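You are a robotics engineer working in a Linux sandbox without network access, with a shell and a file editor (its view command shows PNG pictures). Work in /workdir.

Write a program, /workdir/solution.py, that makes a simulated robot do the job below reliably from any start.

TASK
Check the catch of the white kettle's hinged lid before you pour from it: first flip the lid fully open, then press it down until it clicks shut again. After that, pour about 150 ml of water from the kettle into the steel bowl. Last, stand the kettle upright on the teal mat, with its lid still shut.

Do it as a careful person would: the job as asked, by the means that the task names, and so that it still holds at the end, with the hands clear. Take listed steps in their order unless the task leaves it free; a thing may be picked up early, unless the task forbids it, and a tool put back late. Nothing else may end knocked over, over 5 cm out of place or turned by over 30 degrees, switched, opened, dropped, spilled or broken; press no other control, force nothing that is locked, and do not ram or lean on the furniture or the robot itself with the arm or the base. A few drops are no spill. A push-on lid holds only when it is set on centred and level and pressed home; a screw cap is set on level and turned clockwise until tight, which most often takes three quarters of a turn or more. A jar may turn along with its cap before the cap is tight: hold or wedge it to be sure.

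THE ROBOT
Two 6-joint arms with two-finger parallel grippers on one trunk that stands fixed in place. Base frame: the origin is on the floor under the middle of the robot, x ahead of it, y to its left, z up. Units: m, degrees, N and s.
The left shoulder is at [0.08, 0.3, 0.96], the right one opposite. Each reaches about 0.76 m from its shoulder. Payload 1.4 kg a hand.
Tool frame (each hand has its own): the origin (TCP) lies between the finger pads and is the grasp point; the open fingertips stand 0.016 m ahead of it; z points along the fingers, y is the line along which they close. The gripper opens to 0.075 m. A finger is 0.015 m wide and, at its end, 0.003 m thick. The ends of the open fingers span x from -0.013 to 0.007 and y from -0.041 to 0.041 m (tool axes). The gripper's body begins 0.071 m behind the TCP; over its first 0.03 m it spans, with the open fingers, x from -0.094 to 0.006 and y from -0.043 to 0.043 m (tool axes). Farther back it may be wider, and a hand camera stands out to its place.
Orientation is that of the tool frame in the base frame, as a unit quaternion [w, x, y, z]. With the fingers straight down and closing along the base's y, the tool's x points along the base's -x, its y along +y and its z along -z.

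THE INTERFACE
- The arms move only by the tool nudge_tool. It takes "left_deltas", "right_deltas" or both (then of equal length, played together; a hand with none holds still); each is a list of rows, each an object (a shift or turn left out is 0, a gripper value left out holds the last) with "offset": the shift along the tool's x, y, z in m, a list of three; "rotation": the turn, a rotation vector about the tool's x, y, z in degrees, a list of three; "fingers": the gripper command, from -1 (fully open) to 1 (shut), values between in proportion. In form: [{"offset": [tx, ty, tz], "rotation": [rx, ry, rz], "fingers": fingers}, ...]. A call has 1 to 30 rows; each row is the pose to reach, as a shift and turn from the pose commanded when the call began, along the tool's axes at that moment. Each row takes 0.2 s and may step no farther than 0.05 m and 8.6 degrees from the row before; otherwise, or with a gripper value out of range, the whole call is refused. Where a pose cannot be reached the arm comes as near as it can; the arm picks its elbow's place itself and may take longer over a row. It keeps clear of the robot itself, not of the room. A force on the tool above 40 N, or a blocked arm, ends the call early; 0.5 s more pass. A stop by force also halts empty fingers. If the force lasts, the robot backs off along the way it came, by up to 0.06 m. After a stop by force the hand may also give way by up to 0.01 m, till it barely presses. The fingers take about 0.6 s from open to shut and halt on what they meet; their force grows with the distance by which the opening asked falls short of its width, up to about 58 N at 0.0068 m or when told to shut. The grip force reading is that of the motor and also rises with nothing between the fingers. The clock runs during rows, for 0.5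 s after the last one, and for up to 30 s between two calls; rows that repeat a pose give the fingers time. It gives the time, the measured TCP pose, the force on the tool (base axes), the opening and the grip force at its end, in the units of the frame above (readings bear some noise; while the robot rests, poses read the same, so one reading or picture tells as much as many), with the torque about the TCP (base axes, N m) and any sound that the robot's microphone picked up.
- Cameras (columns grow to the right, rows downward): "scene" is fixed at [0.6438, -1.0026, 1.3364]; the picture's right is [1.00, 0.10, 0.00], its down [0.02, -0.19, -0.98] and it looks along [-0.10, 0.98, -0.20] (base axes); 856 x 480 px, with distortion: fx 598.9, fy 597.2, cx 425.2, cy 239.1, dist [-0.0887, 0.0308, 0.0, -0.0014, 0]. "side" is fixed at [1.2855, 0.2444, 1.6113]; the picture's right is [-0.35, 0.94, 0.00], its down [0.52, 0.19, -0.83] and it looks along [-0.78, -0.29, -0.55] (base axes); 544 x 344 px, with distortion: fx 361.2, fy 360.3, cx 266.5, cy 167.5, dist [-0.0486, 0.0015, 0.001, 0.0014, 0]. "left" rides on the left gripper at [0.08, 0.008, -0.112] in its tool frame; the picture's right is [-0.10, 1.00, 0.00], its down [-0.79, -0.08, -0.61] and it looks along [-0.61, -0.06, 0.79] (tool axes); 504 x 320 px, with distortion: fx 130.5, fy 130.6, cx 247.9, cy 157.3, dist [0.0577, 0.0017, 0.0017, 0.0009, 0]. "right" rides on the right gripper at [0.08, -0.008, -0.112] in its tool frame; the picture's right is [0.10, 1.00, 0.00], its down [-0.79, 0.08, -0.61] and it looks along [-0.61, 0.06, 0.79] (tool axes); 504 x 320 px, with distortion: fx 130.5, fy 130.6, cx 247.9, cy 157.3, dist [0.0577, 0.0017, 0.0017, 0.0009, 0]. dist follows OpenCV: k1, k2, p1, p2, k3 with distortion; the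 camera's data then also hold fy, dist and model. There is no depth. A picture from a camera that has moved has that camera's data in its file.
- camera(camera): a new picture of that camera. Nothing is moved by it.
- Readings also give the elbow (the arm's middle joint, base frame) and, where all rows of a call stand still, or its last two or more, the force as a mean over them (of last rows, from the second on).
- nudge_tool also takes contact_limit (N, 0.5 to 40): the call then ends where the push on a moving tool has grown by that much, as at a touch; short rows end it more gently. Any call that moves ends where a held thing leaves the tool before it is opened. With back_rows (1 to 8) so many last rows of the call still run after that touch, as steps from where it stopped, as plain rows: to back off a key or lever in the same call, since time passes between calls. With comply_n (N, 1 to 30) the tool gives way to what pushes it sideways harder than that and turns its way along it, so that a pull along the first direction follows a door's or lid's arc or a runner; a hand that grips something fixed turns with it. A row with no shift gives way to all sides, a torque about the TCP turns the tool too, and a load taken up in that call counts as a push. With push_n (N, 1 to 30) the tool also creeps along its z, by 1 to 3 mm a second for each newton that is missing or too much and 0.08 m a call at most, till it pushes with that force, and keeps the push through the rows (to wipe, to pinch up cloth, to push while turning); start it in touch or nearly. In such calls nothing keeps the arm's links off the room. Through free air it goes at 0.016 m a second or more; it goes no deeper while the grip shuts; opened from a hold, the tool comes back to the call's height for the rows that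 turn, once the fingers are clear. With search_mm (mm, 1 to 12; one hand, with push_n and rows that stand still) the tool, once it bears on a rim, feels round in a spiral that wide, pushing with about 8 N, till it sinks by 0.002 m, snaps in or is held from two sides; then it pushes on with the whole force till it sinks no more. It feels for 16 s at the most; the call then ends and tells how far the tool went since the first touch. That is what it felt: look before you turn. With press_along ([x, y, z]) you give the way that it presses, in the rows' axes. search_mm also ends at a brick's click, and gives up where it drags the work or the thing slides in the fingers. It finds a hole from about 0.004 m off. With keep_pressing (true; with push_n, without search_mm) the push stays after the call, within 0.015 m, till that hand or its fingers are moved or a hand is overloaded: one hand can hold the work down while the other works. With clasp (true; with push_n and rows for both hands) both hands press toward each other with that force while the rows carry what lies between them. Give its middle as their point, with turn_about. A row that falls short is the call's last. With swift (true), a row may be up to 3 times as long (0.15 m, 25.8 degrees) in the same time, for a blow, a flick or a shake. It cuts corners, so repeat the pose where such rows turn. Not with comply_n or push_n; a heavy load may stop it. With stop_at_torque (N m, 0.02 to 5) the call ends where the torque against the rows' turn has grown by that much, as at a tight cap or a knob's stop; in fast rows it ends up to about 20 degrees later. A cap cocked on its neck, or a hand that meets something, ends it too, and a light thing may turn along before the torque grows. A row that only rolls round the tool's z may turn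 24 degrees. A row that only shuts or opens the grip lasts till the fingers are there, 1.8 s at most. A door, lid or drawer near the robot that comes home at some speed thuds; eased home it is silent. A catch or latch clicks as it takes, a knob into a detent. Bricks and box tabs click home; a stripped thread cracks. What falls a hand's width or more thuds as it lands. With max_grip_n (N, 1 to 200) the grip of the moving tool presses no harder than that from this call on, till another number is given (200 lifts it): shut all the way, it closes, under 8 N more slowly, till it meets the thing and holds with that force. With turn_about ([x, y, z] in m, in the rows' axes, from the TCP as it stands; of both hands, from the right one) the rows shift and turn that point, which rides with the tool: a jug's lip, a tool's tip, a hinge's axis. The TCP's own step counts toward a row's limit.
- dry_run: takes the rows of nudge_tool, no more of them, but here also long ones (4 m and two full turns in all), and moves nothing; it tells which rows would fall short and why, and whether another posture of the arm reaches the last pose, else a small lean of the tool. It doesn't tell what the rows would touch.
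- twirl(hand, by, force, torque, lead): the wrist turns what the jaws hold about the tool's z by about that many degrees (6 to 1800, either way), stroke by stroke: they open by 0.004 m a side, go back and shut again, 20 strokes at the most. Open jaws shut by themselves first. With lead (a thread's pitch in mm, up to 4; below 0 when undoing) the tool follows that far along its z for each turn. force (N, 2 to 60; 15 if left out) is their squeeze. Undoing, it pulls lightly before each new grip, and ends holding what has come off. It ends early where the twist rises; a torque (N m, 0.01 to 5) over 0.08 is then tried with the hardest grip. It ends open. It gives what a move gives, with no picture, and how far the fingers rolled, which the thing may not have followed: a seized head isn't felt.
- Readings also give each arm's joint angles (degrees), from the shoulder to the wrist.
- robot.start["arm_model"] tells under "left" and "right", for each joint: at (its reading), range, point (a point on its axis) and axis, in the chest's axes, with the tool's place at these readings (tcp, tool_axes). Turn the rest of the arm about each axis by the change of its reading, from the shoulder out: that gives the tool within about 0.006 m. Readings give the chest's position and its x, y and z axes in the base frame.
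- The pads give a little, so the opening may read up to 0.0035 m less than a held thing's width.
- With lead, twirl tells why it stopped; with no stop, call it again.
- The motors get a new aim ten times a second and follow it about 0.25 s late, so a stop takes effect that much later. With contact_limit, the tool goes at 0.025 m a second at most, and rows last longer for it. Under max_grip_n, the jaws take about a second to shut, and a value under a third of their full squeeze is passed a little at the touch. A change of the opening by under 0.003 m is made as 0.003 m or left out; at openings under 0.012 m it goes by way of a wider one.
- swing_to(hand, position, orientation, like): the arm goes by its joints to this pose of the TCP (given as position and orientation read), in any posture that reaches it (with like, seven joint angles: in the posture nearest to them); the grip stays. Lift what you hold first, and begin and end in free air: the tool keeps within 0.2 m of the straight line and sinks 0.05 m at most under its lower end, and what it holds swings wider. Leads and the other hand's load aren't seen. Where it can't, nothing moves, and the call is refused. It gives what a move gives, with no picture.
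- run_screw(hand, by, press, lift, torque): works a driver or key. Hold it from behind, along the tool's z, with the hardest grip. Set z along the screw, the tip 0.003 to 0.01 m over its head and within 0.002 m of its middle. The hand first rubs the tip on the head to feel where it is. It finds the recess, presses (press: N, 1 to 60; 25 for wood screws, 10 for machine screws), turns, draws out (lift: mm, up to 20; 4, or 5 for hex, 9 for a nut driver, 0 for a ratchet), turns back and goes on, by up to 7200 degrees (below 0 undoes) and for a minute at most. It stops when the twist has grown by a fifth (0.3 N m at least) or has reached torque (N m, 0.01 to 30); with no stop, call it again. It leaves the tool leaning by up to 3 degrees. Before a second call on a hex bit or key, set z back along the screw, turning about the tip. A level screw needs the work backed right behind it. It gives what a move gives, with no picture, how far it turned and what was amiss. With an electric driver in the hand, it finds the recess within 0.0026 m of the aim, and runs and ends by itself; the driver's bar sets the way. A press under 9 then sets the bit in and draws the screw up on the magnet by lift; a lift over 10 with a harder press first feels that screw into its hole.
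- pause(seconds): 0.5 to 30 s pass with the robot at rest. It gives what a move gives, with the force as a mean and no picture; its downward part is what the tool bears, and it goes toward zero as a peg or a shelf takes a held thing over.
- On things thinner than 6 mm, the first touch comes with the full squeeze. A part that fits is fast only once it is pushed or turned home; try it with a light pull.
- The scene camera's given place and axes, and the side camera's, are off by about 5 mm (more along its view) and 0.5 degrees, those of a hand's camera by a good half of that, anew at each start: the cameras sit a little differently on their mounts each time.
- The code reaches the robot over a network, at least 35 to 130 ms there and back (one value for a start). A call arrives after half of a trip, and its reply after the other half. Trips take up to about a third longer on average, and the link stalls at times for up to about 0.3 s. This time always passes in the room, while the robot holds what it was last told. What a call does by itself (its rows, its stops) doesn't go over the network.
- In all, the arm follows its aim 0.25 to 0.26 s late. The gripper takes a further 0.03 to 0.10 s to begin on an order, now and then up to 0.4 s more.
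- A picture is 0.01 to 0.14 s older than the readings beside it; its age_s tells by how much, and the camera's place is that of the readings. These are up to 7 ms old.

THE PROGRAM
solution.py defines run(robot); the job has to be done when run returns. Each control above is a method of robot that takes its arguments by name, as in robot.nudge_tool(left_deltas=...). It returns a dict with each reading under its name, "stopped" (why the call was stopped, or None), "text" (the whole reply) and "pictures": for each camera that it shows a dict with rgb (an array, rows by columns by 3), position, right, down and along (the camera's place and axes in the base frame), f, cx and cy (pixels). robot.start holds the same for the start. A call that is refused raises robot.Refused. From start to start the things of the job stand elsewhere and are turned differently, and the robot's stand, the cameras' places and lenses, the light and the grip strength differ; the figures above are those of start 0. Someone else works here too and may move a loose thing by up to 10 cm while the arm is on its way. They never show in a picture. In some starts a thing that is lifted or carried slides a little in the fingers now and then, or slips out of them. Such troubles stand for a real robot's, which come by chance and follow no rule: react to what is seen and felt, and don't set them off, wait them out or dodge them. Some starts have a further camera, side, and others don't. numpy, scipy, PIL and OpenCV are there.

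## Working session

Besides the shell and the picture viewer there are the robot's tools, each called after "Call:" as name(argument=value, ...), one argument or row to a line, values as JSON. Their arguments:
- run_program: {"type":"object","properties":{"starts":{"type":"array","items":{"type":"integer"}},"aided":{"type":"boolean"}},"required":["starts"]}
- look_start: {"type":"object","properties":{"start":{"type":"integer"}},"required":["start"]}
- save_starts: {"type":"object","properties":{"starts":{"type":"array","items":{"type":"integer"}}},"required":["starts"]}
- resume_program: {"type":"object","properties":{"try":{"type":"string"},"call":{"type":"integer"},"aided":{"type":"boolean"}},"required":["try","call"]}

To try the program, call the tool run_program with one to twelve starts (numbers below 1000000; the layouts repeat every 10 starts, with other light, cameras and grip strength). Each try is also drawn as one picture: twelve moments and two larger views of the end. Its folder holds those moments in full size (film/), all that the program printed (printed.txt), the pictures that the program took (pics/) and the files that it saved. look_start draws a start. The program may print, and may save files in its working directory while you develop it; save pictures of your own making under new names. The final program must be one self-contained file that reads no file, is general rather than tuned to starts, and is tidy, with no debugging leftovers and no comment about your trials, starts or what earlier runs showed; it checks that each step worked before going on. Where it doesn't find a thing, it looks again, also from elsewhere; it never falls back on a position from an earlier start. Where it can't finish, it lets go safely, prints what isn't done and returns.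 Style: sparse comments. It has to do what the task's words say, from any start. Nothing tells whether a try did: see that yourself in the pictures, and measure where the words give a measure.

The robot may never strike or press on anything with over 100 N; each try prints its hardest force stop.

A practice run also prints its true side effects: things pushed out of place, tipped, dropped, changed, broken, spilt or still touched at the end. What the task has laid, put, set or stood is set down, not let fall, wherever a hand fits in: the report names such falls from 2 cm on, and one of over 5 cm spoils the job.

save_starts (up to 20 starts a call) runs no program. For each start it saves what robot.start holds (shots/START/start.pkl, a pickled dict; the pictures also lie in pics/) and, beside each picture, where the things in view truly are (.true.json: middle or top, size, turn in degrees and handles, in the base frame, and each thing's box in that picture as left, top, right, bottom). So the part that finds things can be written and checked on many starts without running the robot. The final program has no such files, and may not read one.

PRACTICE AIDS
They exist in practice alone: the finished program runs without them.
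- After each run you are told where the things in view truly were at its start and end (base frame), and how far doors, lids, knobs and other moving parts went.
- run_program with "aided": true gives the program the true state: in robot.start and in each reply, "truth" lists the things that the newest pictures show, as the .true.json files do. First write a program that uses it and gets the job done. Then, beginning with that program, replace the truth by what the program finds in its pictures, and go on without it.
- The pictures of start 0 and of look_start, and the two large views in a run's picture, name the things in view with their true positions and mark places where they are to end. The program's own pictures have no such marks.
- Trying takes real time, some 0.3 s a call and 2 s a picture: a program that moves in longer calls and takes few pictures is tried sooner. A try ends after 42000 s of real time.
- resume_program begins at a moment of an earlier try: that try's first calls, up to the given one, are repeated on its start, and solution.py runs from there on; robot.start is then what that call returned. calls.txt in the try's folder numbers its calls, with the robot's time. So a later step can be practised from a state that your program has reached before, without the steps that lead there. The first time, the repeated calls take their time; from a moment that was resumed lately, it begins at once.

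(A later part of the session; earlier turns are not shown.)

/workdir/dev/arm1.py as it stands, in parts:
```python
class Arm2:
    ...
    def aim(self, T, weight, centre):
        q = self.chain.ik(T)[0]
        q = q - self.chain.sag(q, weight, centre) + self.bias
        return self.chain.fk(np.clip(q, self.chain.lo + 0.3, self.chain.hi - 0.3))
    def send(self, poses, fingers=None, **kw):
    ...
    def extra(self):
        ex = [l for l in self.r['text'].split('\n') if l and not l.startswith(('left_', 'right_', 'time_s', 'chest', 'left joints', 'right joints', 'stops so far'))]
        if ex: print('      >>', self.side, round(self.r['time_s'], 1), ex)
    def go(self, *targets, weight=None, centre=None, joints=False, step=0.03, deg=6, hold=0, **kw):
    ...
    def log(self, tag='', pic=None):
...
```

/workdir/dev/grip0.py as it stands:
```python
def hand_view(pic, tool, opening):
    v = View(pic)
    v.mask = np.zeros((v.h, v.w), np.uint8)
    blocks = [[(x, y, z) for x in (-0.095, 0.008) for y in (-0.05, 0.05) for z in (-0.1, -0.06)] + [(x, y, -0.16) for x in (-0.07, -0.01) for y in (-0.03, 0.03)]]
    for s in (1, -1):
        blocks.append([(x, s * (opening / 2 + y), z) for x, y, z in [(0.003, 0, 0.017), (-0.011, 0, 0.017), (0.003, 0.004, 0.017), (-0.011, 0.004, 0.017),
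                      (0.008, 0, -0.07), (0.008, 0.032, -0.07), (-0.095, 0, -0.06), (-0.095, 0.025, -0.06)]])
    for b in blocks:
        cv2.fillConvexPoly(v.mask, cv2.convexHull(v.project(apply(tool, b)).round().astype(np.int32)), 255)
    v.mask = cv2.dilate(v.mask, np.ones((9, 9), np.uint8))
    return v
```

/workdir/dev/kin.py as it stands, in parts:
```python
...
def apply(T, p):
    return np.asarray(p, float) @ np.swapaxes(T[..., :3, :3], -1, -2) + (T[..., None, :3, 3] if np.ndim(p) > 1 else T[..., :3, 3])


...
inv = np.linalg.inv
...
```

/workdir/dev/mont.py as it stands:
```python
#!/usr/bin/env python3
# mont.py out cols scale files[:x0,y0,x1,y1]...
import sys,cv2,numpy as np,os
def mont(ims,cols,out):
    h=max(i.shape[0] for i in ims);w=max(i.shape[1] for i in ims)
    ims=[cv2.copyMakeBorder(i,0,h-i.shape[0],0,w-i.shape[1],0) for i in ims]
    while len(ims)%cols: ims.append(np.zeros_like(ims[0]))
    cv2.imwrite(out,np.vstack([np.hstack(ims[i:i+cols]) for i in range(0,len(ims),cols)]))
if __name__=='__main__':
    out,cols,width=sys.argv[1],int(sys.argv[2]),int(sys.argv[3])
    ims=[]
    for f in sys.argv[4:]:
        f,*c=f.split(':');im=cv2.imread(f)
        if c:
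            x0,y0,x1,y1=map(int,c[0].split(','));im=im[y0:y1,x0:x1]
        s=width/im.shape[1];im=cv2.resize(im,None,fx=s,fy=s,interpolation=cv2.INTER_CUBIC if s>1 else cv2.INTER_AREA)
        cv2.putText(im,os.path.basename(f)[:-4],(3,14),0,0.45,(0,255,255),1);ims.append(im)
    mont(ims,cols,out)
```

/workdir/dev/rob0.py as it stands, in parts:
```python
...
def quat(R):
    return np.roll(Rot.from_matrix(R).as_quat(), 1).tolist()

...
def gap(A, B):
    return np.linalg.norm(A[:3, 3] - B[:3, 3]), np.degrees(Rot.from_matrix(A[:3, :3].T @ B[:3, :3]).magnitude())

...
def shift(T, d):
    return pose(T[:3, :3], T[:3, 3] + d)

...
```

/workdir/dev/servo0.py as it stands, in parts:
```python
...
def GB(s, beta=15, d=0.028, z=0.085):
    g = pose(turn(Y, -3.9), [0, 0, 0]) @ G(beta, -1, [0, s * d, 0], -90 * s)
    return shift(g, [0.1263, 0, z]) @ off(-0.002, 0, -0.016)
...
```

View /workdir/runs/013_start2/film.png

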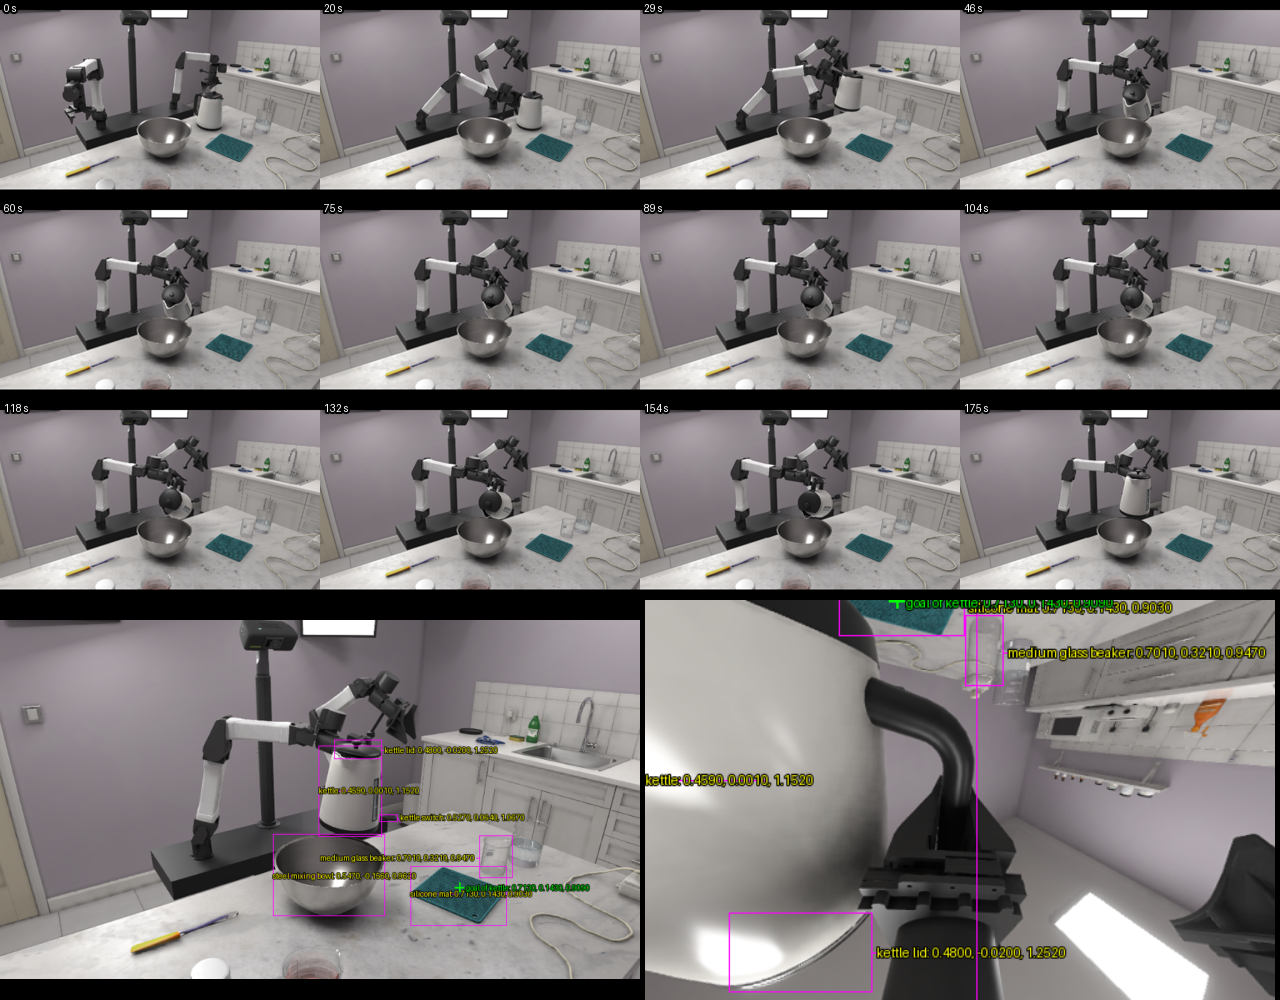

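```bash
cd /workdir; head -30 runs/013_start2/calls.txt; cd dev; cat > e10.py <<'E'
def com(t): return np.array([np.interp(t,[0,70],[0.012,-0.012]),0,np.interp(t,[0,70],[0.06,0.08])])
def run(robot):
    R = Arm2(robot, 'right')
    g = GB(-1)
    R.centre = apply(inv(g), com(0))
    def lg(tag):
        d, a = gap(R.cmd, R.now); R.log(f'{tag} lag {d*1000:.0f} {a:.1f}')
        if R.r['stopped']: raise SystemExit
    try:
        for w in np.arange(1, 12.1, 1):
            R.go(shift(R.goal, [0, 0, 0.002]), weight=w, step=0.02, deg=4); lg(f'w{w}')
        for i in range(3):
            R.go(shift(R.goal, [-0.01, -0.02, 0.01]), step=0.02, deg=4); lg('up')
        R.r = robot.pause(seconds=3); lg('pause')
        R.send([R.cmd]); lg('hold1')
        R.send([R.cmd] * 3); lg('hold3')
        R.send([R.cmd] * 10); lg('hold10')
        for d in (0.02, 0.04, 0.08):
            R.go(shift(R.goal, [0, -d, 0]), step=0.02, deg=4); lg(f'side{d}')
            R.go(shift(R.goal, [0, d, 0]), step=0.02, deg=4); lg(f'side{d}')
    except SystemExit: pass
E
./mk.sh cam.py fit.py kmodel.py grip0.py servo0.py arm1.py e10.py
```

```text
1 3.0 s nudge_tool
2 6.1 s nudge_tool
3 10.7 s nudge_tool
4 10.7 s camera
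5 12.1 s nudge_tool
6 12.9 s nudge_tool
7 12.9 s camera
8 13.9 s nudge_tool
9 14.7 s nudge_tool
10 14.7 s camera
11 15.7 s nudge_tool
12 16.5 s nudge_tool
13 17.3 s nudge_tool
14 18.0 s nudge_tool
15 18.8 s nudge_tool
16 18.8 s camera
17 20.0 s nudge_tool
18 20.1 s camera
19 20.1 s camera
20 22.6 s nudge_tool
21 22.6 s camera
22 25.9 s nudge_tool
23 26.0 s camera
24 26.1 s camera
25 29.3 s nudge_tool
26 29.4 s camera
27 29.4 s camera
28 34.0 s nudge_tool
29 34.0 s camera
30 37.0 s nudge_tool
```

Call:
resume_program(
  try="013_start2",
  call=17,
  aided=true,
)

```text
start 2: the program ran to its end; ended at 27 s after 8 calls; force stops 0; side effects: kettle is still touched; picture: runs/014_start2/film.png
truly, at the start (base frame, m): kettle lid middle [0.484, 0.241, 1.099], turned to -0.0 degrees (shut 0.0, open 82.0); kettle middle [0.456, 0.24, 0.998], turned -177.0 degrees; steel mixing bowl middle [0.546, -0.155, 0.962], turned -142.0 degrees; silicone mat middle [0.713, 0.143, 0.903], turned 102.0 degrees; silicone spatula middle [0.468, -0.481, 0.906], turned -90.0 degrees; cream jar lid middle [0.665, -0.5, 0.949], turned -80.0 degrees; cream jar middle [0.665, -0.5, 0.926], turned -80.0 degrees; cream jar lid middle [0.645, -0.625, 0.949], turned -60.0 degrees
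truly, at the end (base frame, m): kettle lid middle [0.483, 0.245, 1.1], turned to -0.0 degrees (shut 0.0, open 82.0); kettle middle [0.454, 0.244, 0.999], turned -180.0 degrees; steel mixing bowl middle [0.546, -0.155, 0.962], turned -142.0 degrees; silicone mat middle [0.713, 0.143, 0.903], turned 102.0 degrees; medium glass beaker middle [0.701, 0.321, 0.947], turned -102.0 degrees; rinsing beaker middle [0.724, 0.448, 0.963], turned -82.0 degrees
truly, parts that move: kettle lid turns from 0 (shut) to 82 (open) degrees: -0 at the start, -0 to -0 on the way, -0 at the end
w1.0 lag 13 2.4 20.8 r err [ 0. -0. -1.] [-0.0  0.0  0.2 -0.2  0.0 -0.2] dq [-0.01  0.50  0.54  1.14  0.05  0.34] F [-2.3, -3.7, -2.2] M [0.05, 0.07, -0.03] gap 0.0212 
w2.0 lag 27 4.9 21.6 r err [ 1. -0. -2.] [-0.1  0.2  0.4 -0.6 -0.2 -0.2] dq [-0.10  1.08  1.08  2.09 -0.14  0.93] F [-0.1, 0.3, -2.8] M [0.08, 0.15, 0.01] gap 0.0212 
w3.0 lag 40 7.4 22.3 r err [ 1. -0. -4.] [-0.1  0.2  0.7 -1.1 -0.2 -0.2] dq [-0.12  1.64  1.73  2.96 -0.08  1.50] F [-3.8, -5.6, -5.3] M [0.23, 0.18, 0.0] gap 0.0212 
w4.0 lag 54 9.8 23.1 r err [ 1.  0. -6.] [-0.1  0.4  1.0 -1.7 -0.1 -0.2] dq [-0.09  2.26  2.35  3.74 -0.03  2.06] F [-5.9, -7.1, -7.0] M [0.48, 0.29, -0.11] gap 0.0212 
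w5.0 lag 68 12.6 23.9 r err [ 1.  0. -7.] [-0.1  0.4  0.8 -1.3 -0.1 -0.4] dq [-0.08  2.80  2.55  5.47  0.04  2.45] F [-7.1, -9.2, -9.0] M [0.41, 0.43, 0.08] gap 0.0212 
w6.0 lag 80 15.2 24.7 r err [ 2.  0. -6.] [-0.1  0.5  0.4 -0.7 -0.1 -0.6] dq [-0.10  3.33  2.50  7.41  0.02  2.79] F [-6.1, -8.7, -10.3] M [0.36, 0.49, 0.03] gap 0.0212 
w7.0 lag 93 17.7 25.5 r err [ 2. -0. -7.] [-0.1  0.5  0.7 -1.0  0.0 -0.7] dq [-0.10  3.75  3.13  8.52  0.18  3.28] F [3.4, 3.6, -7.9] M [0.19, 0.65, -0.03] gap 0.0212 
      >> right 26.8 ['stopped in row 1 (right hand): the arm was blocked; the commanded pose is now the measured one']
w8.0 lag 0 0.0 26.8 r err [0. 0. 0.] [-0.0 -0.0 -0.0 -0.0 -0.0 -0.0] dq [0.00 0.00 0.00 0.00 0.00 0.00] F [0.4, -1.2, 0.6] M [0.42, -0.22, -0.29] gap 0.0212
```

```bash
cd /workdir
cd runs/013_start2/pics; python3 ../../../dev/mont.py ../../../tmp/a.png 3 520 077_scene.png:340,170,560,400 089_scene.png:340,170,560,400 097_scene.png:340,170,560,400 2>/dev/null || true; python3 ../../../dev/mont.py ../../../tmp/a.png 3 500 085_scene.png:340,170,560,400 096_scene.png:340,170,560,400 102_scene.png:340,170,560,400 044_side.png:120,60,340,280 101_side.png:120,60,340,280 113_side.png:120,60,340,280
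```

```text
(no output)
```

View /workdir/tmp/a.png

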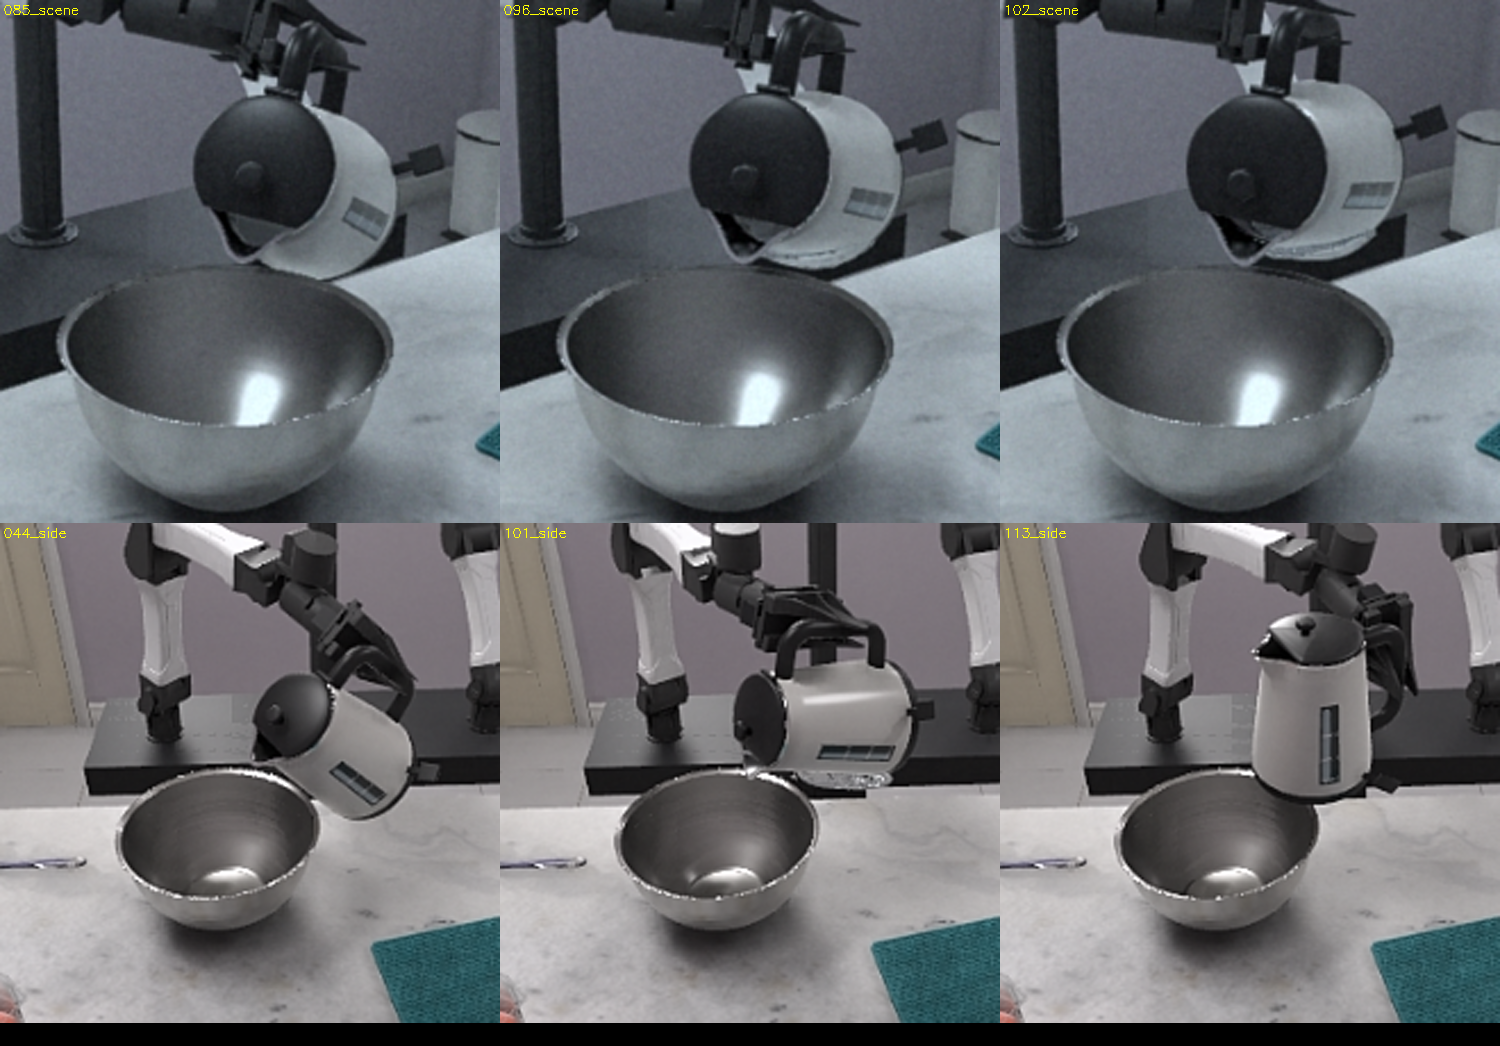

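```bash
cd /workdir/dev; cat > e11.py <<'E'
def com(t): return np.array([np.interp(t,[0,70],[0.012,-0.012]),0,np.interp(t,[0,70],[0.06,0.08])])
def run(robot):
    R = Arm2(robot, 'right')
    g = GB(-1); home = R.now
    def lg(tag):
        d, a = gap(R.cmd, R.now); R.log(f'{tag} lag {d*1000:.0f} {a:.1f}')
    def reset():
        if R.r['stopped']:
            R.r = robot.pause(seconds=1); R.cmd = R.goal = R.now; R.weight = 0
        R.go(home, weight=0)
    for dy, dx in ((0.06, 0), (-0.06, 0)):
        R.centre = apply(inv(g), [dx, dy, 0.06])
        for w in np.arange(5, 16, 0.5):
            R.go(R.goal, weight=-w, step=0.02, deg=4)
            if R.r['stopped']: print('stopped at', w, gap(R.aim(home, -w, R.centre), last)); break
            last = R.now
            lg(f'dy{dy} w{w}')
        reset()
    R.centre = apply(inv(g), com(0))
    for kw in (dict(contact_limit=40), dict(swift=True), dict(comply_n=30), dict(stop_at_torque=5), dict(max_grip_n=200), dict(fingers=1)):
        try:
            R.go(R.goal, weight=9, step=0.02, deg=4, **kw); lg(str(kw))
            if not R.r['stopped']:
                R.send([R.cmd] * 5, **kw); lg('   hold')
        except robot.Refused as e: print(kw, e)
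        reset()
E
./mk.sh cam.py fit.py kmodel.py grip0.py servo0.py arm1.py e11.py
```

```text
(no output)
```

Call:
resume_program(
  try="013_start2",
  call=17,
  aided=true,
)

```text
start 2: the program ran to its end; ended at 69 s after 36 calls; force stops 0; side effects: kettle is still touched; picture: runs/015_start2/film.png
truly, at the start (base frame, m): kettle lid middle [0.484, 0.241, 1.099], turned to -0.0 degrees (shut 0.0, open 82.0); kettle middle [0.456, 0.24, 0.998], turned -177.0 degrees; steel mixing bowl middle [0.546, -0.155, 0.962], turned -142.0 degrees; silicone mat middle [0.713, 0.143, 0.903], turned 102.0 degrees; silicone spatula middle [0.468, -0.481, 0.906], turned -90.0 degrees; cream jar lid middle [0.665, -0.5, 0.949], turned -80.0 degrees; cream jar middle [0.665, -0.5, 0.926], turned -80.0 degrees; cream jar lid middle [0.645, -0.625, 0.949], turned -60.0 degrees
truly, at the end (base frame, m): kettle lid middle [0.483, 0.244, 1.099], turned to -0.0 degrees (shut 0.0, open 82.0); kettle middle [0.454, 0.245, 0.998], turned 180.0 degrees; steel mixing bowl middle [0.546, -0.155, 0.962], turned -142.0 degrees; silicone mat middle [0.713, 0.143, 0.903], turned 102.0 degrees; kettle switch middle [0.431, 0.341, 0.922], turned to 0.0 degrees (shut 0.0, open 14.0); medium glass beaker middle [0.701, 0.321, 0.947], turned -102.0 degrees; rinsing beaker middle [0.724, 0.448, 0.963], turned -82.0 degrees
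truly, parts that move: kettle lid turns from 0 (shut) to 82 (open) degrees: -0 at the start, -0 to -0 on the way, -0 at the end; kettle switch turns from 0 (shut) to 14 (open) degrees: 0 at the start, 0 to 0 on the way, 0 at the end
0] M [0.22, -0.52, 0.37] gap 0.0212 
dy-0.06 w5.5 lag 71 16.0 32.3 r err [-1. -0. -4.] [-0.0  0.3 -0.1  0.4 -0.3  0.1] dq [-0.02 -2.50 -2.22 -8.74 -0.77 -3.48] F [0.0, 1.3, 5.5] M [0.17, -0.58, 0.26] gap 0.0212 
dy-0.06 w6.0 lag 77 17.3 33.1 r err [-1. -1. -4.] [ 0.0  0.2  0.0  0.4 -0.0  0.2] dq [ 0.02 -2.85 -2.25 -9.55 -0.54 -3.70] F [1.9, 1.1, 5.6] M [0.12, -0.65, 0.29] gap 0.0212 
      >> right 34.4 ['stopped in row 1 (right hand): the arm was blocked; the commanded pose is now the measured one']
stopped at 6.5 (np.float64(0.08368330459044089), np.float64(18.796872208571514))
      >> right 42.2 ['stopped in row 6 (right hand): the arm was blocked; the commanded pose is now the measured one']
{'contact_limit': 40} lag 0 0.0 42.2 r err [0. 0. 0.] [-0.0 -0.0 -0.0 -0.0 -0.0 -0.0] dq [0.00 0.00 0.00 0.00 0.00 0.00] F [0.7, 0.3, 1.1] M [-0.07, 0.07, 0.09] gap 0.0212 
      >> right 46.8 ['stopped in row 6 (right hand): the arm was blocked; the commanded pose is now the measured one']
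{'swift': True} lag 0 0.0 46.8 r err [0. 0. 0.] [-0.0 -0.0 -0.0 -0.0 -0.0 -0.0] dq [0.00 0.00 0.00 0.00 0.00 0.00] F [-0.1, 0.3, -0.7] M [-0.05, 0.13, 0.13] gap 0.0212 
      >> right 51.4 ['stopped in row 6 (right hand): the arm was blocked; the commanded pose is now the measured one']
{'comply_n': 30} lag 0 0.0 51.4 r err [0. 0. 0.] [-0.0 -0.0 -0.0 -0.0 -0.0 -0.0] dq [0.00 0.00 0.00 0.00 0.00 0.00] F [1.0, -0.9, 0.0] M [-0.05, 0.09, 0.09] gap 0.0212 
      >> right 56.0 ['stopped in row 6 (right hand): the arm was blocked; the commanded pose is now the measured one']
{'stop_at_torque': 5} lag 0 0.0 56.0 r err [0. 0. 0.] [-0.0 -0.0 -0.0 -0.0 -0.0 -0.0] dq [0.00 0.00 0.00 0.00 0.00 0.00] F [0.4, -0.6, 0.0] M [-0.09, 0.09, 0.12] gap 0.0212 
{'max_grip_n': 200} lag 106 21.5 60.1 r err [5. 1. 5.] [-0.2 -0.1  0.0 -1.5  0.4 -0.3] dq [-0.18  4.13  3.16 10.71  0.62  4.87] F [-10.6, -10.3, -10.0] M [0.28, 0.82, -0.03] gap 0.0212 
      >> right 62.1 ['stopped in row 5 (right hand): the arm was blocked; the commanded pose is now the measured one']
   hold lag 0 0.0 62.1 r err [0. 0. 0.] [-0.0 -0.0 -0.0 -0.0 -0.0 -0.0] dq [0.00 0.00 0.00 0.00 0.00 0.00] F [-1.2, 0.6, -0.4] M [-0.05, 0.04, -0.08] gap 0.0212 
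      >> right 66.8 ['stopped in row 6 (right hand): the arm was blocked; the commanded pose is now the measured one']
{'fingers': 1} lag 0 0.0 66.8 r err [0. 0. 0.] [-0.0 -0.0 -0.0 -0.0 -0.0 -0.0] dq [0.00 0.00 0.00 0.00 0.00 0.00] F [0.8, 0.3, 0.6] M [-0.07, 0.12, 0.13] gap 0.0212
```

```bash
cd /workdir; cut -c1-230 $(ls -d runs/* | tail -1)/printed.txt
```

```text
dy0.06 w5.0 lag 51 11.3 21.2 r err [ 0. -1. -2.] [-0.1  0.1  0.1  0.1 -0.1  0.1] dq [-0.07 -2.12 -1.48 -5.56  0.27 -2.99] F [3.1, 2.0, 7.8] M [-0.34, -0.51, -0.06] gap 0.0212 
dy0.06 w5.5 lag 56 12.4 22.0 r err [ 1. -2. -3.] [-0.3  0.3 -0.1  0.3 -0.3  0.1] dq [-0.26 -2.22 -1.80 -5.97  0.06 -3.28] F [-6.2, -7.0, 4.4] M [0.21, -0.72, -0.28] gap 0.0212 
dy0.06 w6.0 lag 61 13.5 22.7 r err [ 0. -1. -3.] [-0.1  0.3 -0.0  0.3 -0.3  0.2] dq [-0.12 -2.43 -1.92 -6.52  0.16 -3.53] F [-5.0, -5.3, 4.7] M [0.14, -0.57, -0.11] gap 0.0212 
dy0.06 w6.5 lag 66 14.6 23.5 r err [-1. -0. -3.] [-0.1  0.4 -0.1  0.1 -0.5  0.4] dq [-0.08 -2.53 -2.13 -7.29 -0.02 -3.67] F [-2.6, -3.3, 5.7] M [0.01, -0.78, -0.19] gap 0.0212 
dy0.06 w7.0 lag 71 15.8 24.3 r err [-1.  0. -4.] [-0.0  0.4 -0.0  0.0 -0.4  0.4] dq [-0.04 -2.75 -2.25 -7.91  0.05 -3.97] F [-1.8, -2.4, 6.2] M [-0.03, -0.86, -0.22] gap 0.0212 
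dy0.06 w7.5 lag 75 17.0 25.0 r err [-1. -0. -4.] [-0.0  0.4  0.1 -0.1 -0.4  0.4] dq [-0.04 -2.99 -2.31 -8.56  0.09 -4.28] F [-3.2, -4.0, 6.4] M [0.06, -0.78, -0.15] gap 0.0212 
dy0.06 w8.0 lag 81 18.1 25.8 r err [-1. -0. -4.] [-0.0  0.4 -0.1  0.1 -0.5  0.4] dq [-0.04 -3.18 -2.61 -8.93  0.06 -4.60] F [1.1, 1.2, 8.3] M [-0.27, -0.79, -0.13] gap 0.0212 
dy0.06 w8.5 lag 85 18.9 26.6 r err [-2. -1. -5.] [-0.0  0.3  0.1  0.4 -0.5  0.4] dq [-0.01 -3.48 -2.65 -9.26  0.13 -4.85] F [-1.3, -4.2, 7.2] M [0.07, -0.91, -0.12] gap 0.0212 
      >> right 27.9 ['stopped in row 1 (right hand): the arm was blocked; the commanded pose is now the measured one']
stopped at 9.0 (np.float64(0.08959128314024212), np.float64(20.109587417303295))
dy-0.06 w5.0 lag 65 14.6 31.5 r err [-1.  0. -3.] [ 0.0  0.2  0.1  0.0 -0.1  0.3] dq [ 0.04 -2.40 -1.79 -8.28 -0.51 -2.99] F [2.9, 1.7, 4.0] M [0.22, -0.52, 0.37] gap 0.0212 
dy-0.06 w5.5 lag 71 16.0 32.3 r err [-1. -0. -4.] [-0.0  0.3 -0.1  0.4 -0.3  0.1] dq [-0.02 -2.50 -2.22 -8.74 -0.77 -3.48] F [0.0, 1.3, 5.5] M [0.17, -0.58, 0.26] gap 0.0212 
dy-0.06 w6.0 lag 77 17.3 33.1 r err [-1. -1. -4.] [ 0.0  0.2  0.0  0.4 -0.0  0.2] dq [ 0.02 -2.85 -2.25 -9.55 -0.54 -3.70] F [1.9, 1.1, 5.6] M [0.12, -0.65, 0.29] gap 0.0212 
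      >> right 34.4 ['stopped in row 1 (right hand): the arm was blocked; the commanded pose is now the measured one']
stopped at 6.5 (np.float64(0.08368330459044089), np.float64(18.796872208571514))
      >> right 42.2 ['stopped in row 6 (right hand): the arm was blocked; the commanded pose is now the measured one']
{'contact_limit': 40} lag 0 0.0 42.2 r err [0. 0. 0.] [-0.0 -0.0 -0.0 -0.0 -0.0 -0.0] dq [0.00 0.00 0.00 0.00 0.00 0.00] F [0.7, 0.3, 1.1] M [-0.07, 0.07, 0.09] gap 0.0212 
      >> right 46.8 ['stopped in row 6 (right hand): the arm was blocked; the commanded pose is now the measured one']
{'swift': True} lag 0 0.0 46.8 r err [0. 0. 0.] [-0.0 -0.0 -0.0 -0.0 -0.0 -0.0] dq [0.00 0.00 0.00 0.00 0.00 0.00] F [-0.1, 0.3, -0.7] M [-0.05, 0.13, 0.13] gap 0.0212 
      >> right 51.4 ['stopped in row 6 (right hand): the arm was blocked; the commanded pose is now the measured one']
{'comply_n': 30} lag 0 0.0 51.4 r err [0. 0. 0.] [-0.0 -0.0 -0.0 -0.0 -0.0 -0.0] dq [0.00 0.00 0.00 0.00 0.00 0.00] F [1.0, -0.9, 0.0] M [-0.05, 0.09, 0.09] gap 0.0212 
      >> right 56.0 ['stopped in row 6 (right hand): the arm was blocked; the commanded pose is now the measured one']
{'stop_at_torque': 5} lag 0 0.0 56.0 r err [0. 0. 0.] [-0.0 -0.0 -0.0 -0.0 -0.0 -0.0] dq [0.00 0.00 0.00 0.00 0.00 0.00] F [0.4, -0.6, 0.0] M [-0.09, 0.09, 0.12] gap 0.0212 
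{'max_grip_n': 200} lag 106 21.5 60.1 r err [5. 1. 5.] [-0.2 -0.1  0.0 -1.5  0.4 -0.3] dq [-0.18  4.13  3.16 10.71  0.62  4.87] F [-10.6, -10.3, -10.0] M [0.28, 0.82, -0.03] gap 0.0212 
      >> right 62.1 ['stopped in row 5 (right hand): the arm was blocked; the commanded pose is now the measured one']
   hold lag 0 0.0 62.1 r err [0. 0. 0.] [-0.0 -0.0 -0.0 -0.0 -0.0 -0.0] dq [0.00 0.00 0.00 0.00 0.00 0.00] F [-1.2, 0.6, -0.4] M [-0.05, 0.04, -0.08] gap 0.0212 
      >> right 66.8 ['stopped in row 6 (right hand): the arm was blocked; the commanded pose is now the measured one']
{'fingers': 1} lag 0 0.0 66.8 r err [0. 0. 0.] [-0.0 -0.0 -0.0 -0.0 -0.0 -0.0] dq [0.00 0.00 0.00 0.00 0.00 0.00] F [0.8, 0.3, 0.6] M [-0.07, 0.12, 0.13] gap 0.0212 
```

```bash
cd /workdir
cd dev; cat > e12.py <<'E'
def run(robot):
    R = Arm2(robot, 'right')
    g = GB(-1); home = R.now
    def lg(tag):
        d, a = gap(R.cmd, R.now); R.log(f'{tag} lag {d*1000:.0f} {a:.1f}')
    def reset():
        if R.r['stopped']:
            R.r = robot.pause(seconds=1); R.cmd = R.goal = R.now; R.weight = 0
        R.go(home, weight=0)
    R.centre = apply(inv(g), [0.0, -0.03, 0.06])
    T = R.aim(home, -9, R.centre)
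    try:
        R.r = robot.swing_to(hand='right', position=T[:3, 3].tolist(), orientation=quat(T[:3, :3])); R.cmd = T; R.weight = -9; R.extra(); lg('swing')
        if not R.r['stopped']:
            R.r = robot.pause(seconds=2); R.extra(); lg('pause')
            R.r = robot.nudge_tool(left_deltas=[{'offset': [0, 0, 0.002]}]); R.extra(); lg('other arm')
    except robot.Refused as e: print(e)
    reset()
    # long call through a large lag, ending with none
    up = [R.aim(home, -w, R.centre) for w in (2, 4, 6, 8, 10, 11)]
    R.send(up + up[-1:] * 18 + up[-2::-1] + [R.aim(home, 0, R.centre)]); lg('through')
    reset()
    up = [R.aim(home, -w, R.centre) for w in (2, 4, 6, 8, 10, 11)]
    R.send(up + up[-1:] * 18 + up[-2::-1] + [R.aim(home, 0, R.centre)], contact_limit=40); lg('through slow')
    reset()
E
./mk.sh cam.py fit.py kmodel.py grip0.py servo0.py arm1.py e12.py
```

```text
(no output)
```

Call:
resume_program(
  try="013_start2",
  call=17,
  aided=true,
)

```text
start 2: the program ran to its end; ended at 49 s after 8 calls; force stops 0; side effects: kettle is still touched; picture: runs/016_start2/film.png
truly, at the start (base frame, m): kettle lid middle [0.484, 0.241, 1.099], turned to -0.0 degrees (shut 0.0, open 82.0); kettle middle [0.456, 0.24, 0.998], turned -177.0 degrees; steel mixing bowl middle [0.546, -0.155, 0.962], turned -142.0 degrees; silicone mat middle [0.713, 0.143, 0.903], turned 102.0 degrees; silicone spatula middle [0.468, -0.481, 0.906], turned -90.0 degrees; cream jar lid middle [0.665, -0.5, 0.949], turned -80.0 degrees; cream jar middle [0.665, -0.5, 0.926], turned -80.0 degrees; cream jar lid middle [0.645, -0.625, 0.949], turned -60.0 degrees
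truly, at the end (base frame, m): kettle lid middle [0.482, 0.243, 1.099], turned to -0.0 degrees (shut 0.0, open 82.0); kettle middle [0.454, 0.244, 0.998], turned 180.0 degrees; steel mixing bowl middle [0.546, -0.155, 0.962], turned -142.0 degrees; silicone mat middle [0.713, 0.143, 0.903], turned 102.0 degrees; kettle switch middle [0.43, 0.341, 0.922], turned to 0.0 degrees (shut 0.0, open 14.0); medium glass beaker middle [0.701, 0.321, 0.947], turned -102.0 degrees; rinsing beaker middle [0.724, 0.448, 0.963], turned -82.0 degrees
truly, parts that move: kettle lid turns from 0 (shut) to 82 (open) degrees: -0 at the start, -0 to -0 on the way, -0 at the end; kettle switch turns from 0 (shut) to 14 (open) degrees: 0 at the start, 0 to 0 on the way, 0 at the end
swing lag 107 24.0 20.8 r err [-2. -2. -6.] [ 0.1  0.2 -0.2  1.5  0.1  0.1] dq [  0.06  -4.23  -3.49 -12.26  -0.27  -5.64] F [0.8, -0.2, 9.6] M [-0.11, -0.86, 0.33] gap 0.0212 
pause lag 107 24.0 23.4 r err [-1. -2. -6.] [ 0.0  0.3 -0.1  1.4  0.1  0.2] dq [  0.00  -4.21  -3.44 -12.38  -0.28  -5.55] F [2.4, 1.5, 9.0] M [-0.13, -0.84, 0.21] gap 0.0212 
other arm lag 107 24.0 24.2 r err [-1. -2. -6.] [ 0.0  0.3 -0.1  1.4  0.1  0.2] dq [  0.00  -4.21  -3.44 -12.38  -0.28  -5.55] F [1.8, 2.4, 8.3] M [-0.05, -0.84, 0.24] gap 0.0212 
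through lag 0 0.3 32.5 r err [0. 0. 0.] [-0.0  0.1 -0.5  0.8  0.1 -0.1] dq [-0.01  0.10 -0.51  0.77  0.07 -0.05] F [0.9, 1.0, 0.4] M [0.34, -0.03, -0.22] gap 0.0212 
through slow lag 1 0.4 48.5 r err [ 1. -0.  0.] [-0.1 -0.0  0.2 -0.4  0.0  0.4] dq [-0.08 -0.05  0.24 -0.42  0.03  0.44] F [-1.9, -2.0, 0.6] M [0.04, -0.13, -0.14] gap 0.0212
```

```bash
cd /workdir/dev; cat >> arm1.py <<'E'
def swing(self, T, weight=None, centre=None):
    self.weight = self.weight if weight is None else weight
    self.centre = self.centre if centre is None else centre
    A = self.aim(T, self.weight, self.centre)
    self.r = self.robot.swing_to(hand=self.side, position=A[:3, 3].tolist(), orientation=quat(A[:3, :3])); self.cmd = A; self.goal = T; self.extra()
Arm2.swing = swing
E
cat > e13.py <<'E'
def com(t): return np.array([np.interp(t,[0,70],[0.012,-0.012]),0,np.interp(t,[0,70],[0.06,0.08])])
def run(robot):
    R = Arm2(robot, 'right')
    g = GB(-1); home = R.now
    def lg(tag, pic=None):
        d, a = gap(R.cmd, R.now); R.log(f'{tag} lag {d*1000:.0f} {a:.1f}', pic)
    R.centre = apply(inv(g), com(0))
    R.go(home, weight=6, step=0.02, deg=4); lg('w6')
    try:
        for i, w in enumerate((7, 8, 9, 10, 10, 10)):
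            R.swing(shift(home, np.array([-0.01, -0.015, 0.008]) * max(0, i - 1)), weight=w); lg(f'w{w}', 'scene')
        R.swing(shift(R.goal, [0, 0, 0.0005])); lg('tiny')
        R.swing(R.goal); lg('none')
        R.swing(shift(R.goal, [0, -0.1, 0.02])); lg('10cm')
        R.r = robot.pause(seconds=1); lg('pause', 'scene')
        for i in range(3):
            for d in (0.03, -0.03):
                R.swing(shift(R.goal, [0, 0, d])); R.swing(shift(R.goal, [0, 0, -d])); R.r = robot.pause(seconds=1); lg(f'from {d}')
    except robot.Refused as e: print(e)
E
./mk.sh cam.py fit.py kmodel.py grip0.py servo0.py arm1.py e13.py
```

```text
(no output)
```

Call:
resume_program(
  try="013_start2",
  call=17,
  aided=true,
)

```text
start 2: the program ran to its end; ended at 50 s after 36 calls; force stops 0; side effects: kettle is still touched; picture: runs/017_start2/film.png
truly, at the start (base frame, m): kettle lid middle [0.484, 0.241, 1.099], turned to -0.0 degrees (shut 0.0, open 82.0); kettle middle [0.456, 0.24, 0.998], turned -177.0 degrees; steel mixing bowl middle [0.546, -0.155, 0.962], turned -142.0 degrees; silicone mat middle [0.713, 0.143, 0.903], turned 102.0 degrees; silicone spatula middle [0.468, -0.481, 0.906], turned -90.0 degrees; cream jar lid middle [0.665, -0.5, 0.949], turned -80.0 degrees; cream jar middle [0.665, -0.5, 0.926], turned -80.0 degrees; cream jar lid middle [0.645, -0.625, 0.949], turned -60.0 degrees
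truly, at the end (base frame, m): kettle lid middle [0.446, 0.085, 1.124], turned to -0.0 degrees (shut 0.0, open 82.0); kettle middle [0.411, 0.081, 1.025], turned 179.0 degrees; steel mixing bowl middle [0.546, -0.155, 0.962], turned -142.0 degrees; silicone mat middle [0.713, 0.143, 0.903], turned 102.0 degrees; kettle switch middle [0.384, 0.175, 0.947], turned to 0.0 degrees (shut 0.0, open 14.0)
truly, parts that move: kettle lid turns from 0 (shut) to 82 (open) degrees: -0 at the start, -0 to -0 on the way, -0 at the end; kettle switch turns from 0 (shut) to 14 (open) degrees: 0 at the start, 0 to 0 on the way, 0 at the end
61 12.46  0.32  4.86] F [6.4, 8.0, -10.3] M [0.11, 1.0, 0.04] gap 0.0212 lid -0.0 [0.464, 0.22, 1.1]{'yaw': -180.0, 'tilt': 1, 'foot_top_z': [0.899, 1.1]}{}
w10 lag 125 26.0 25.8 r err [  3.   3. -11.] [ 0.0  1.7 -0.8  0.1  0.2 -0.5] dq [ 0.03  5.99  2.67 13.61  0.47  5.17] F [9.4, 10.8, -10.3] M [0.17, 1.08, 0.02] gap 0.0212 lid -0.0 [0.453, 0.206, 1.103]{'yaw': -180.0, 'tilt': 2, 'foot_top_z': [0.899, 1.106]}{}
w10 lag 124 26.4 26.6 r err [  1.   2. -12.] [ 0.1  1.5 -0.4  0.2  0.2 -0.2] dq [ 0.09  5.70  3.08 13.73  0.46  5.45] F [6.1, 8.4, -10.1] M [0.1, 1.11, 0.01] gap 0.0212 lid -0.0 [0.442, 0.191, 1.109]{'yaw': -180.0, 'tilt': 3, 'foot_top_z': [0.905, 1.114]}{}
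tiny lag 125 26.4 27.5 r err [  1.   2. -13.] [ 0.1  1.5 -0.2  0.0  0.2 -0.2] dq [ 0.14  5.74  3.21 13.54  0.50  5.48] F [4.7, 5.5, -10.6] M [0.17, 1.05, 0.05] gap 0.0212 
none lag 125 26.4 28.2 r err [  1.   2. -13.] [ 0.1  1.5 -0.2  0.0  0.2 -0.2] dq [ 0.13  5.72  3.24 13.54  0.49  5.47] F [4.1, 5.3, -9.9] M [0.11, 1.08, -0.01] gap 0.0212 
10cm lag 97 25.7 29.1 r err [ 7.  0. -4.] [-0.3  0.8 -0.6  0.1  1.0  0.4] dq [-0.34  4.48  2.83 13.23  2.04  6.11] F [2.7, 3.2, -11.5] M [0.16, 1.13, -0.1] gap 0.0212 
pause lag 98 25.7 30.7 r err [ 6. -0. -4.] [-0.3  0.8 -0.5  0.1  0.7  0.4] dq [-0.33  4.45  2.94 13.27  1.70  6.08] F [4.6, 3.2, -8.8] M [0.19, 1.15, -0.09] gap 0.0212 lid -0.0 [0.449, 0.083, 1.14]{'yaw': 179.0, 'tilt': 3, 'foot_top_z': [0.936, 1.145]}{}
from 0.03 lag 98 26.5 33.9 r err [ 2. -2. -4.] [-0.2  0.3 -0.5  1.5  0.5  0.2] dq [-0.16  3.96  2.92 14.66  1.53  5.94] F [2.9, 1.8, -8.9] M [0.04, 1.26, -0.08] gap 0.0212 
from -0.03 lag 110 27.2 37.1 r err [  1.  -2. -15.] [-0.2  1.1  1.0 -0.0  0.5  0.4] dq [-0.17  4.70  4.36 13.11  1.47  6.08] F [-0.6, 0.7, -13.6] M [0.16, 1.13, -0.05] gap 0.0212 
from 0.03 lag 98 26.5 40.2 r err [ 1. -2. -3.] [-0.1  0.2 -0.5  1.5  0.5  0.4] dq [-0.11  3.84  2.92 14.67  1.50  6.08] F [1.4, 1.9, -7.8] M [0.08, 1.26, -0.06] gap 0.0212 
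from -0.03 lag 112 27.4 43.4 r err [  1.  -2. -17.] [-0.2  1.3  1.0  0.0  0.2  0.2] dq [-0.19  4.99  4.42 13.15  1.19  5.91] F [0.3, -0.6, -14.4] M [0.15, 1.13, -0.05] gap 0.0212 
from 0.03 lag 99 26.5 46.6 r err [ 0. -2. -4.] [-0.1  0.2 -0.3  1.5  0.4  0.2] dq [-0.09  3.85  3.12 14.67  1.43  5.91] F [2.8, 0.9, -8.9] M [0.07, 1.27, -0.05] gap 0.0212 
from -0.03 lag 112 27.3 49.7 r err [  1.  -1. -17.] [-0.1  1.3  0.9  0.0  0.4  0.2] dq [-0.10  4.96  4.35 13.16  1.40  5.91] F [0.5, 0.9, -13.2] M [0.18, 1.11, -0.04] gap 0.0212
```

```bash
cd /workdir; cut -c1-290 $(ls -d runs/* | tail -1)/printed.txt
```

```text
w6 lag 71 14.4 21.4 r err [2. 0. 3.] [-0.1 -0.1  0.0 -0.6 -0.0 -0.5] dq [-0.07  2.68  2.12  7.52  0.12  2.94] F [-3.8, -5.9, -5.7] M [0.04, 0.35, -0.24] gap 0.0212 
w7 lag 82 16.7 22.1 r err [2. 0. 4.] [-0.1 -0.1 -0.2 -0.3 -0.2 -0.9] dq [-0.14  3.22  2.18  9.13  0.01  3.11] F [-3.7, -6.0, -7.8] M [0.12, 0.42, -0.23] gap 0.0212 lid -0.0 [0.482, 0.243, 1.099]{'yaw': 180.0, 'tilt': 0, 'foot_top_z': [0.9, 1.096]}{}
w8 lag 94 19.2 22.9 r err [3. 1. 4.] [-0.1 -0.1 -0.2 -0.5 -0.1 -0.8] dq [-0.14  3.67  2.56 10.30  0.14  3.80] F [-1.8, -2.1, -7.1] M [0.08, 0.62, -0.09] gap 0.0212 lid -0.0 [0.482, 0.243, 1.099]{'yaw': 180.0, 'tilt': 0, 'foot_top_z': [0.9, 1.096]}{}
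w9 lag 110 21.4 24.0 r err [ 6.  5. -3.] [-0.0  1.5 -1.2 -1.3  0.0 -0.8] dq [-0.05  5.64  1.90 10.84  0.27  4.29] F [8.3, 10.8, -7.7] M [0.01, 0.73, 0.03] gap 0.0212 lid -0.0 [0.474, 0.234, 1.099]{'yaw': 180.0, 'tilt': 0, 'foot_top_z': [0.9, 1.096]}{}
w10 lag 125 24.7 24.9 r err [ 5.  5. -8.] [-0.0  1.7 -0.8 -1.1  0.0 -0.8] dq [-0.00  6.17  2.61 12.46  0.32  4.86] F [6.4, 8.0, -10.3] M [0.11, 1.0, 0.04] gap 0.0212 lid -0.0 [0.464, 0.22, 1.1]{'yaw': -180.0, 'tilt': 1, 'foot_top_z': [0.899, 1.1]}{}
w10 lag 125 26.0 25.8 r err [  3.   3. -11.] [ 0.0  1.7 -0.8  0.1  0.2 -0.5] dq [ 0.03  5.99  2.67 13.61  0.47  5.17] F [9.4, 10.8, -10.3] M [0.17, 1.08, 0.02] gap 0.0212 lid -0.0 [0.453, 0.206, 1.103]{'yaw': -180.0, 'tilt': 2, 'foot_top_z': [0.899, 1.106]}{}
w10 lag 124 26.4 26.6 r err [  1.   2. -12.] [ 0.1  1.5 -0.4  0.2  0.2 -0.2] dq [ 0.09  5.70  3.08 13.73  0.46  5.45] F [6.1, 8.4, -10.1] M [0.1, 1.11, 0.01] gap 0.0212 lid -0.0 [0.442, 0.191, 1.109]{'yaw': -180.0, 'tilt': 3, 'foot_top_z': [0.905, 1.114]}{}
tiny lag 125 26.4 27.5 r err [  1.   2. -13.] [ 0.1  1.5 -0.2  0.0  0.2 -0.2] dq [ 0.14  5.74  3.21 13.54  0.50  5.48] F [4.7, 5.5, -10.6] M [0.17, 1.05, 0.05] gap 0.0212 
none lag 125 26.4 28.2 r err [  1.   2. -13.] [ 0.1  1.5 -0.2  0.0  0.2 -0.2] dq [ 0.13  5.72  3.24 13.54  0.49  5.47] F [4.1, 5.3, -9.9] M [0.11, 1.08, -0.01] gap 0.0212 
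10cm lag 97 25.7 29.1 r err [ 7.  0. -4.] [-0.3  0.8 -0.6  0.1  1.0  0.4] dq [-0.34  4.48  2.83 13.23  2.04  6.11] F [2.7, 3.2, -11.5] M [0.16, 1.13, -0.1] gap 0.0212 
pause lag 98 25.7 30.7 r err [ 6. -0. -4.] [-0.3  0.8 -0.5  0.1  0.7  0.4] dq [-0.33  4.45  2.94 13.27  1.70  6.08] F [4.6, 3.2, -8.8] M [0.19, 1.15, -0.09] gap 0.0212 lid -0.0 [0.449, 0.083, 1.14]{'yaw': 179.0, 'tilt': 3, 'foot_top_z': [0.936, 1.145]}{}
from 0.03 lag 98 26.5 33.9 r err [ 2. -2. -4.] [-0.2  0.3 -0.5  1.5  0.5  0.2] dq [-0.16  3.96  2.92 14.66  1.53  5.94] F [2.9, 1.8, -8.9] M [0.04, 1.26, -0.08] gap 0.0212 
from -0.03 lag 110 27.2 37.1 r err [  1.  -2. -15.] [-0.2  1.1  1.0 -0.0  0.5  0.4] dq [-0.17  4.70  4.36 13.11  1.47  6.08] F [-0.6, 0.7, -13.6] M [0.16, 1.13, -0.05] gap 0.0212 
from 0.03 lag 98 26.5 40.2 r err [ 1. -2. -3.] [-0.1  0.2 -0.5  1.5  0.5  0.4] dq [-0.11  3.84  2.92 14.67  1.50  6.08] F [1.4, 1.9, -7.8] M [0.08, 1.26, -0.06] gap 0.0212 
from -0.03 lag 112 27.4 43.4 r err [  1.  -2. -17.] [-0.2  1.3  1.0  0.0  0.2  0.2] dq [-0.19  4.99  4.42 13.15  1.19  5.91] F [0.3, -0.6, -14.4] M [0.15, 1.13, -0.05] gap 0.0212 
from 0.03 lag 99 26.5 46.6 r err [ 0. -2. -4.] [-0.1  0.2 -0.3  1.5  0.4  0.2] dq [-0.09  3.85  3.12 14.67  1.43  5.91] F [2.8, 0.9, -8.9] M [0.07, 1.27, -0.05] gap 0.0212 
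from -0.03 lag 112 27.3 49.7 r err [  1.  -1. -17.] [-0.1  1.3  0.9  0.0  0.4  0.2] dq [-0.10  4.96  4.35 13.16  1.40  5.91] F [0.5, 0.9, -13.2] M [0.18, 1.11, -0.04] gap 0.0212 
```

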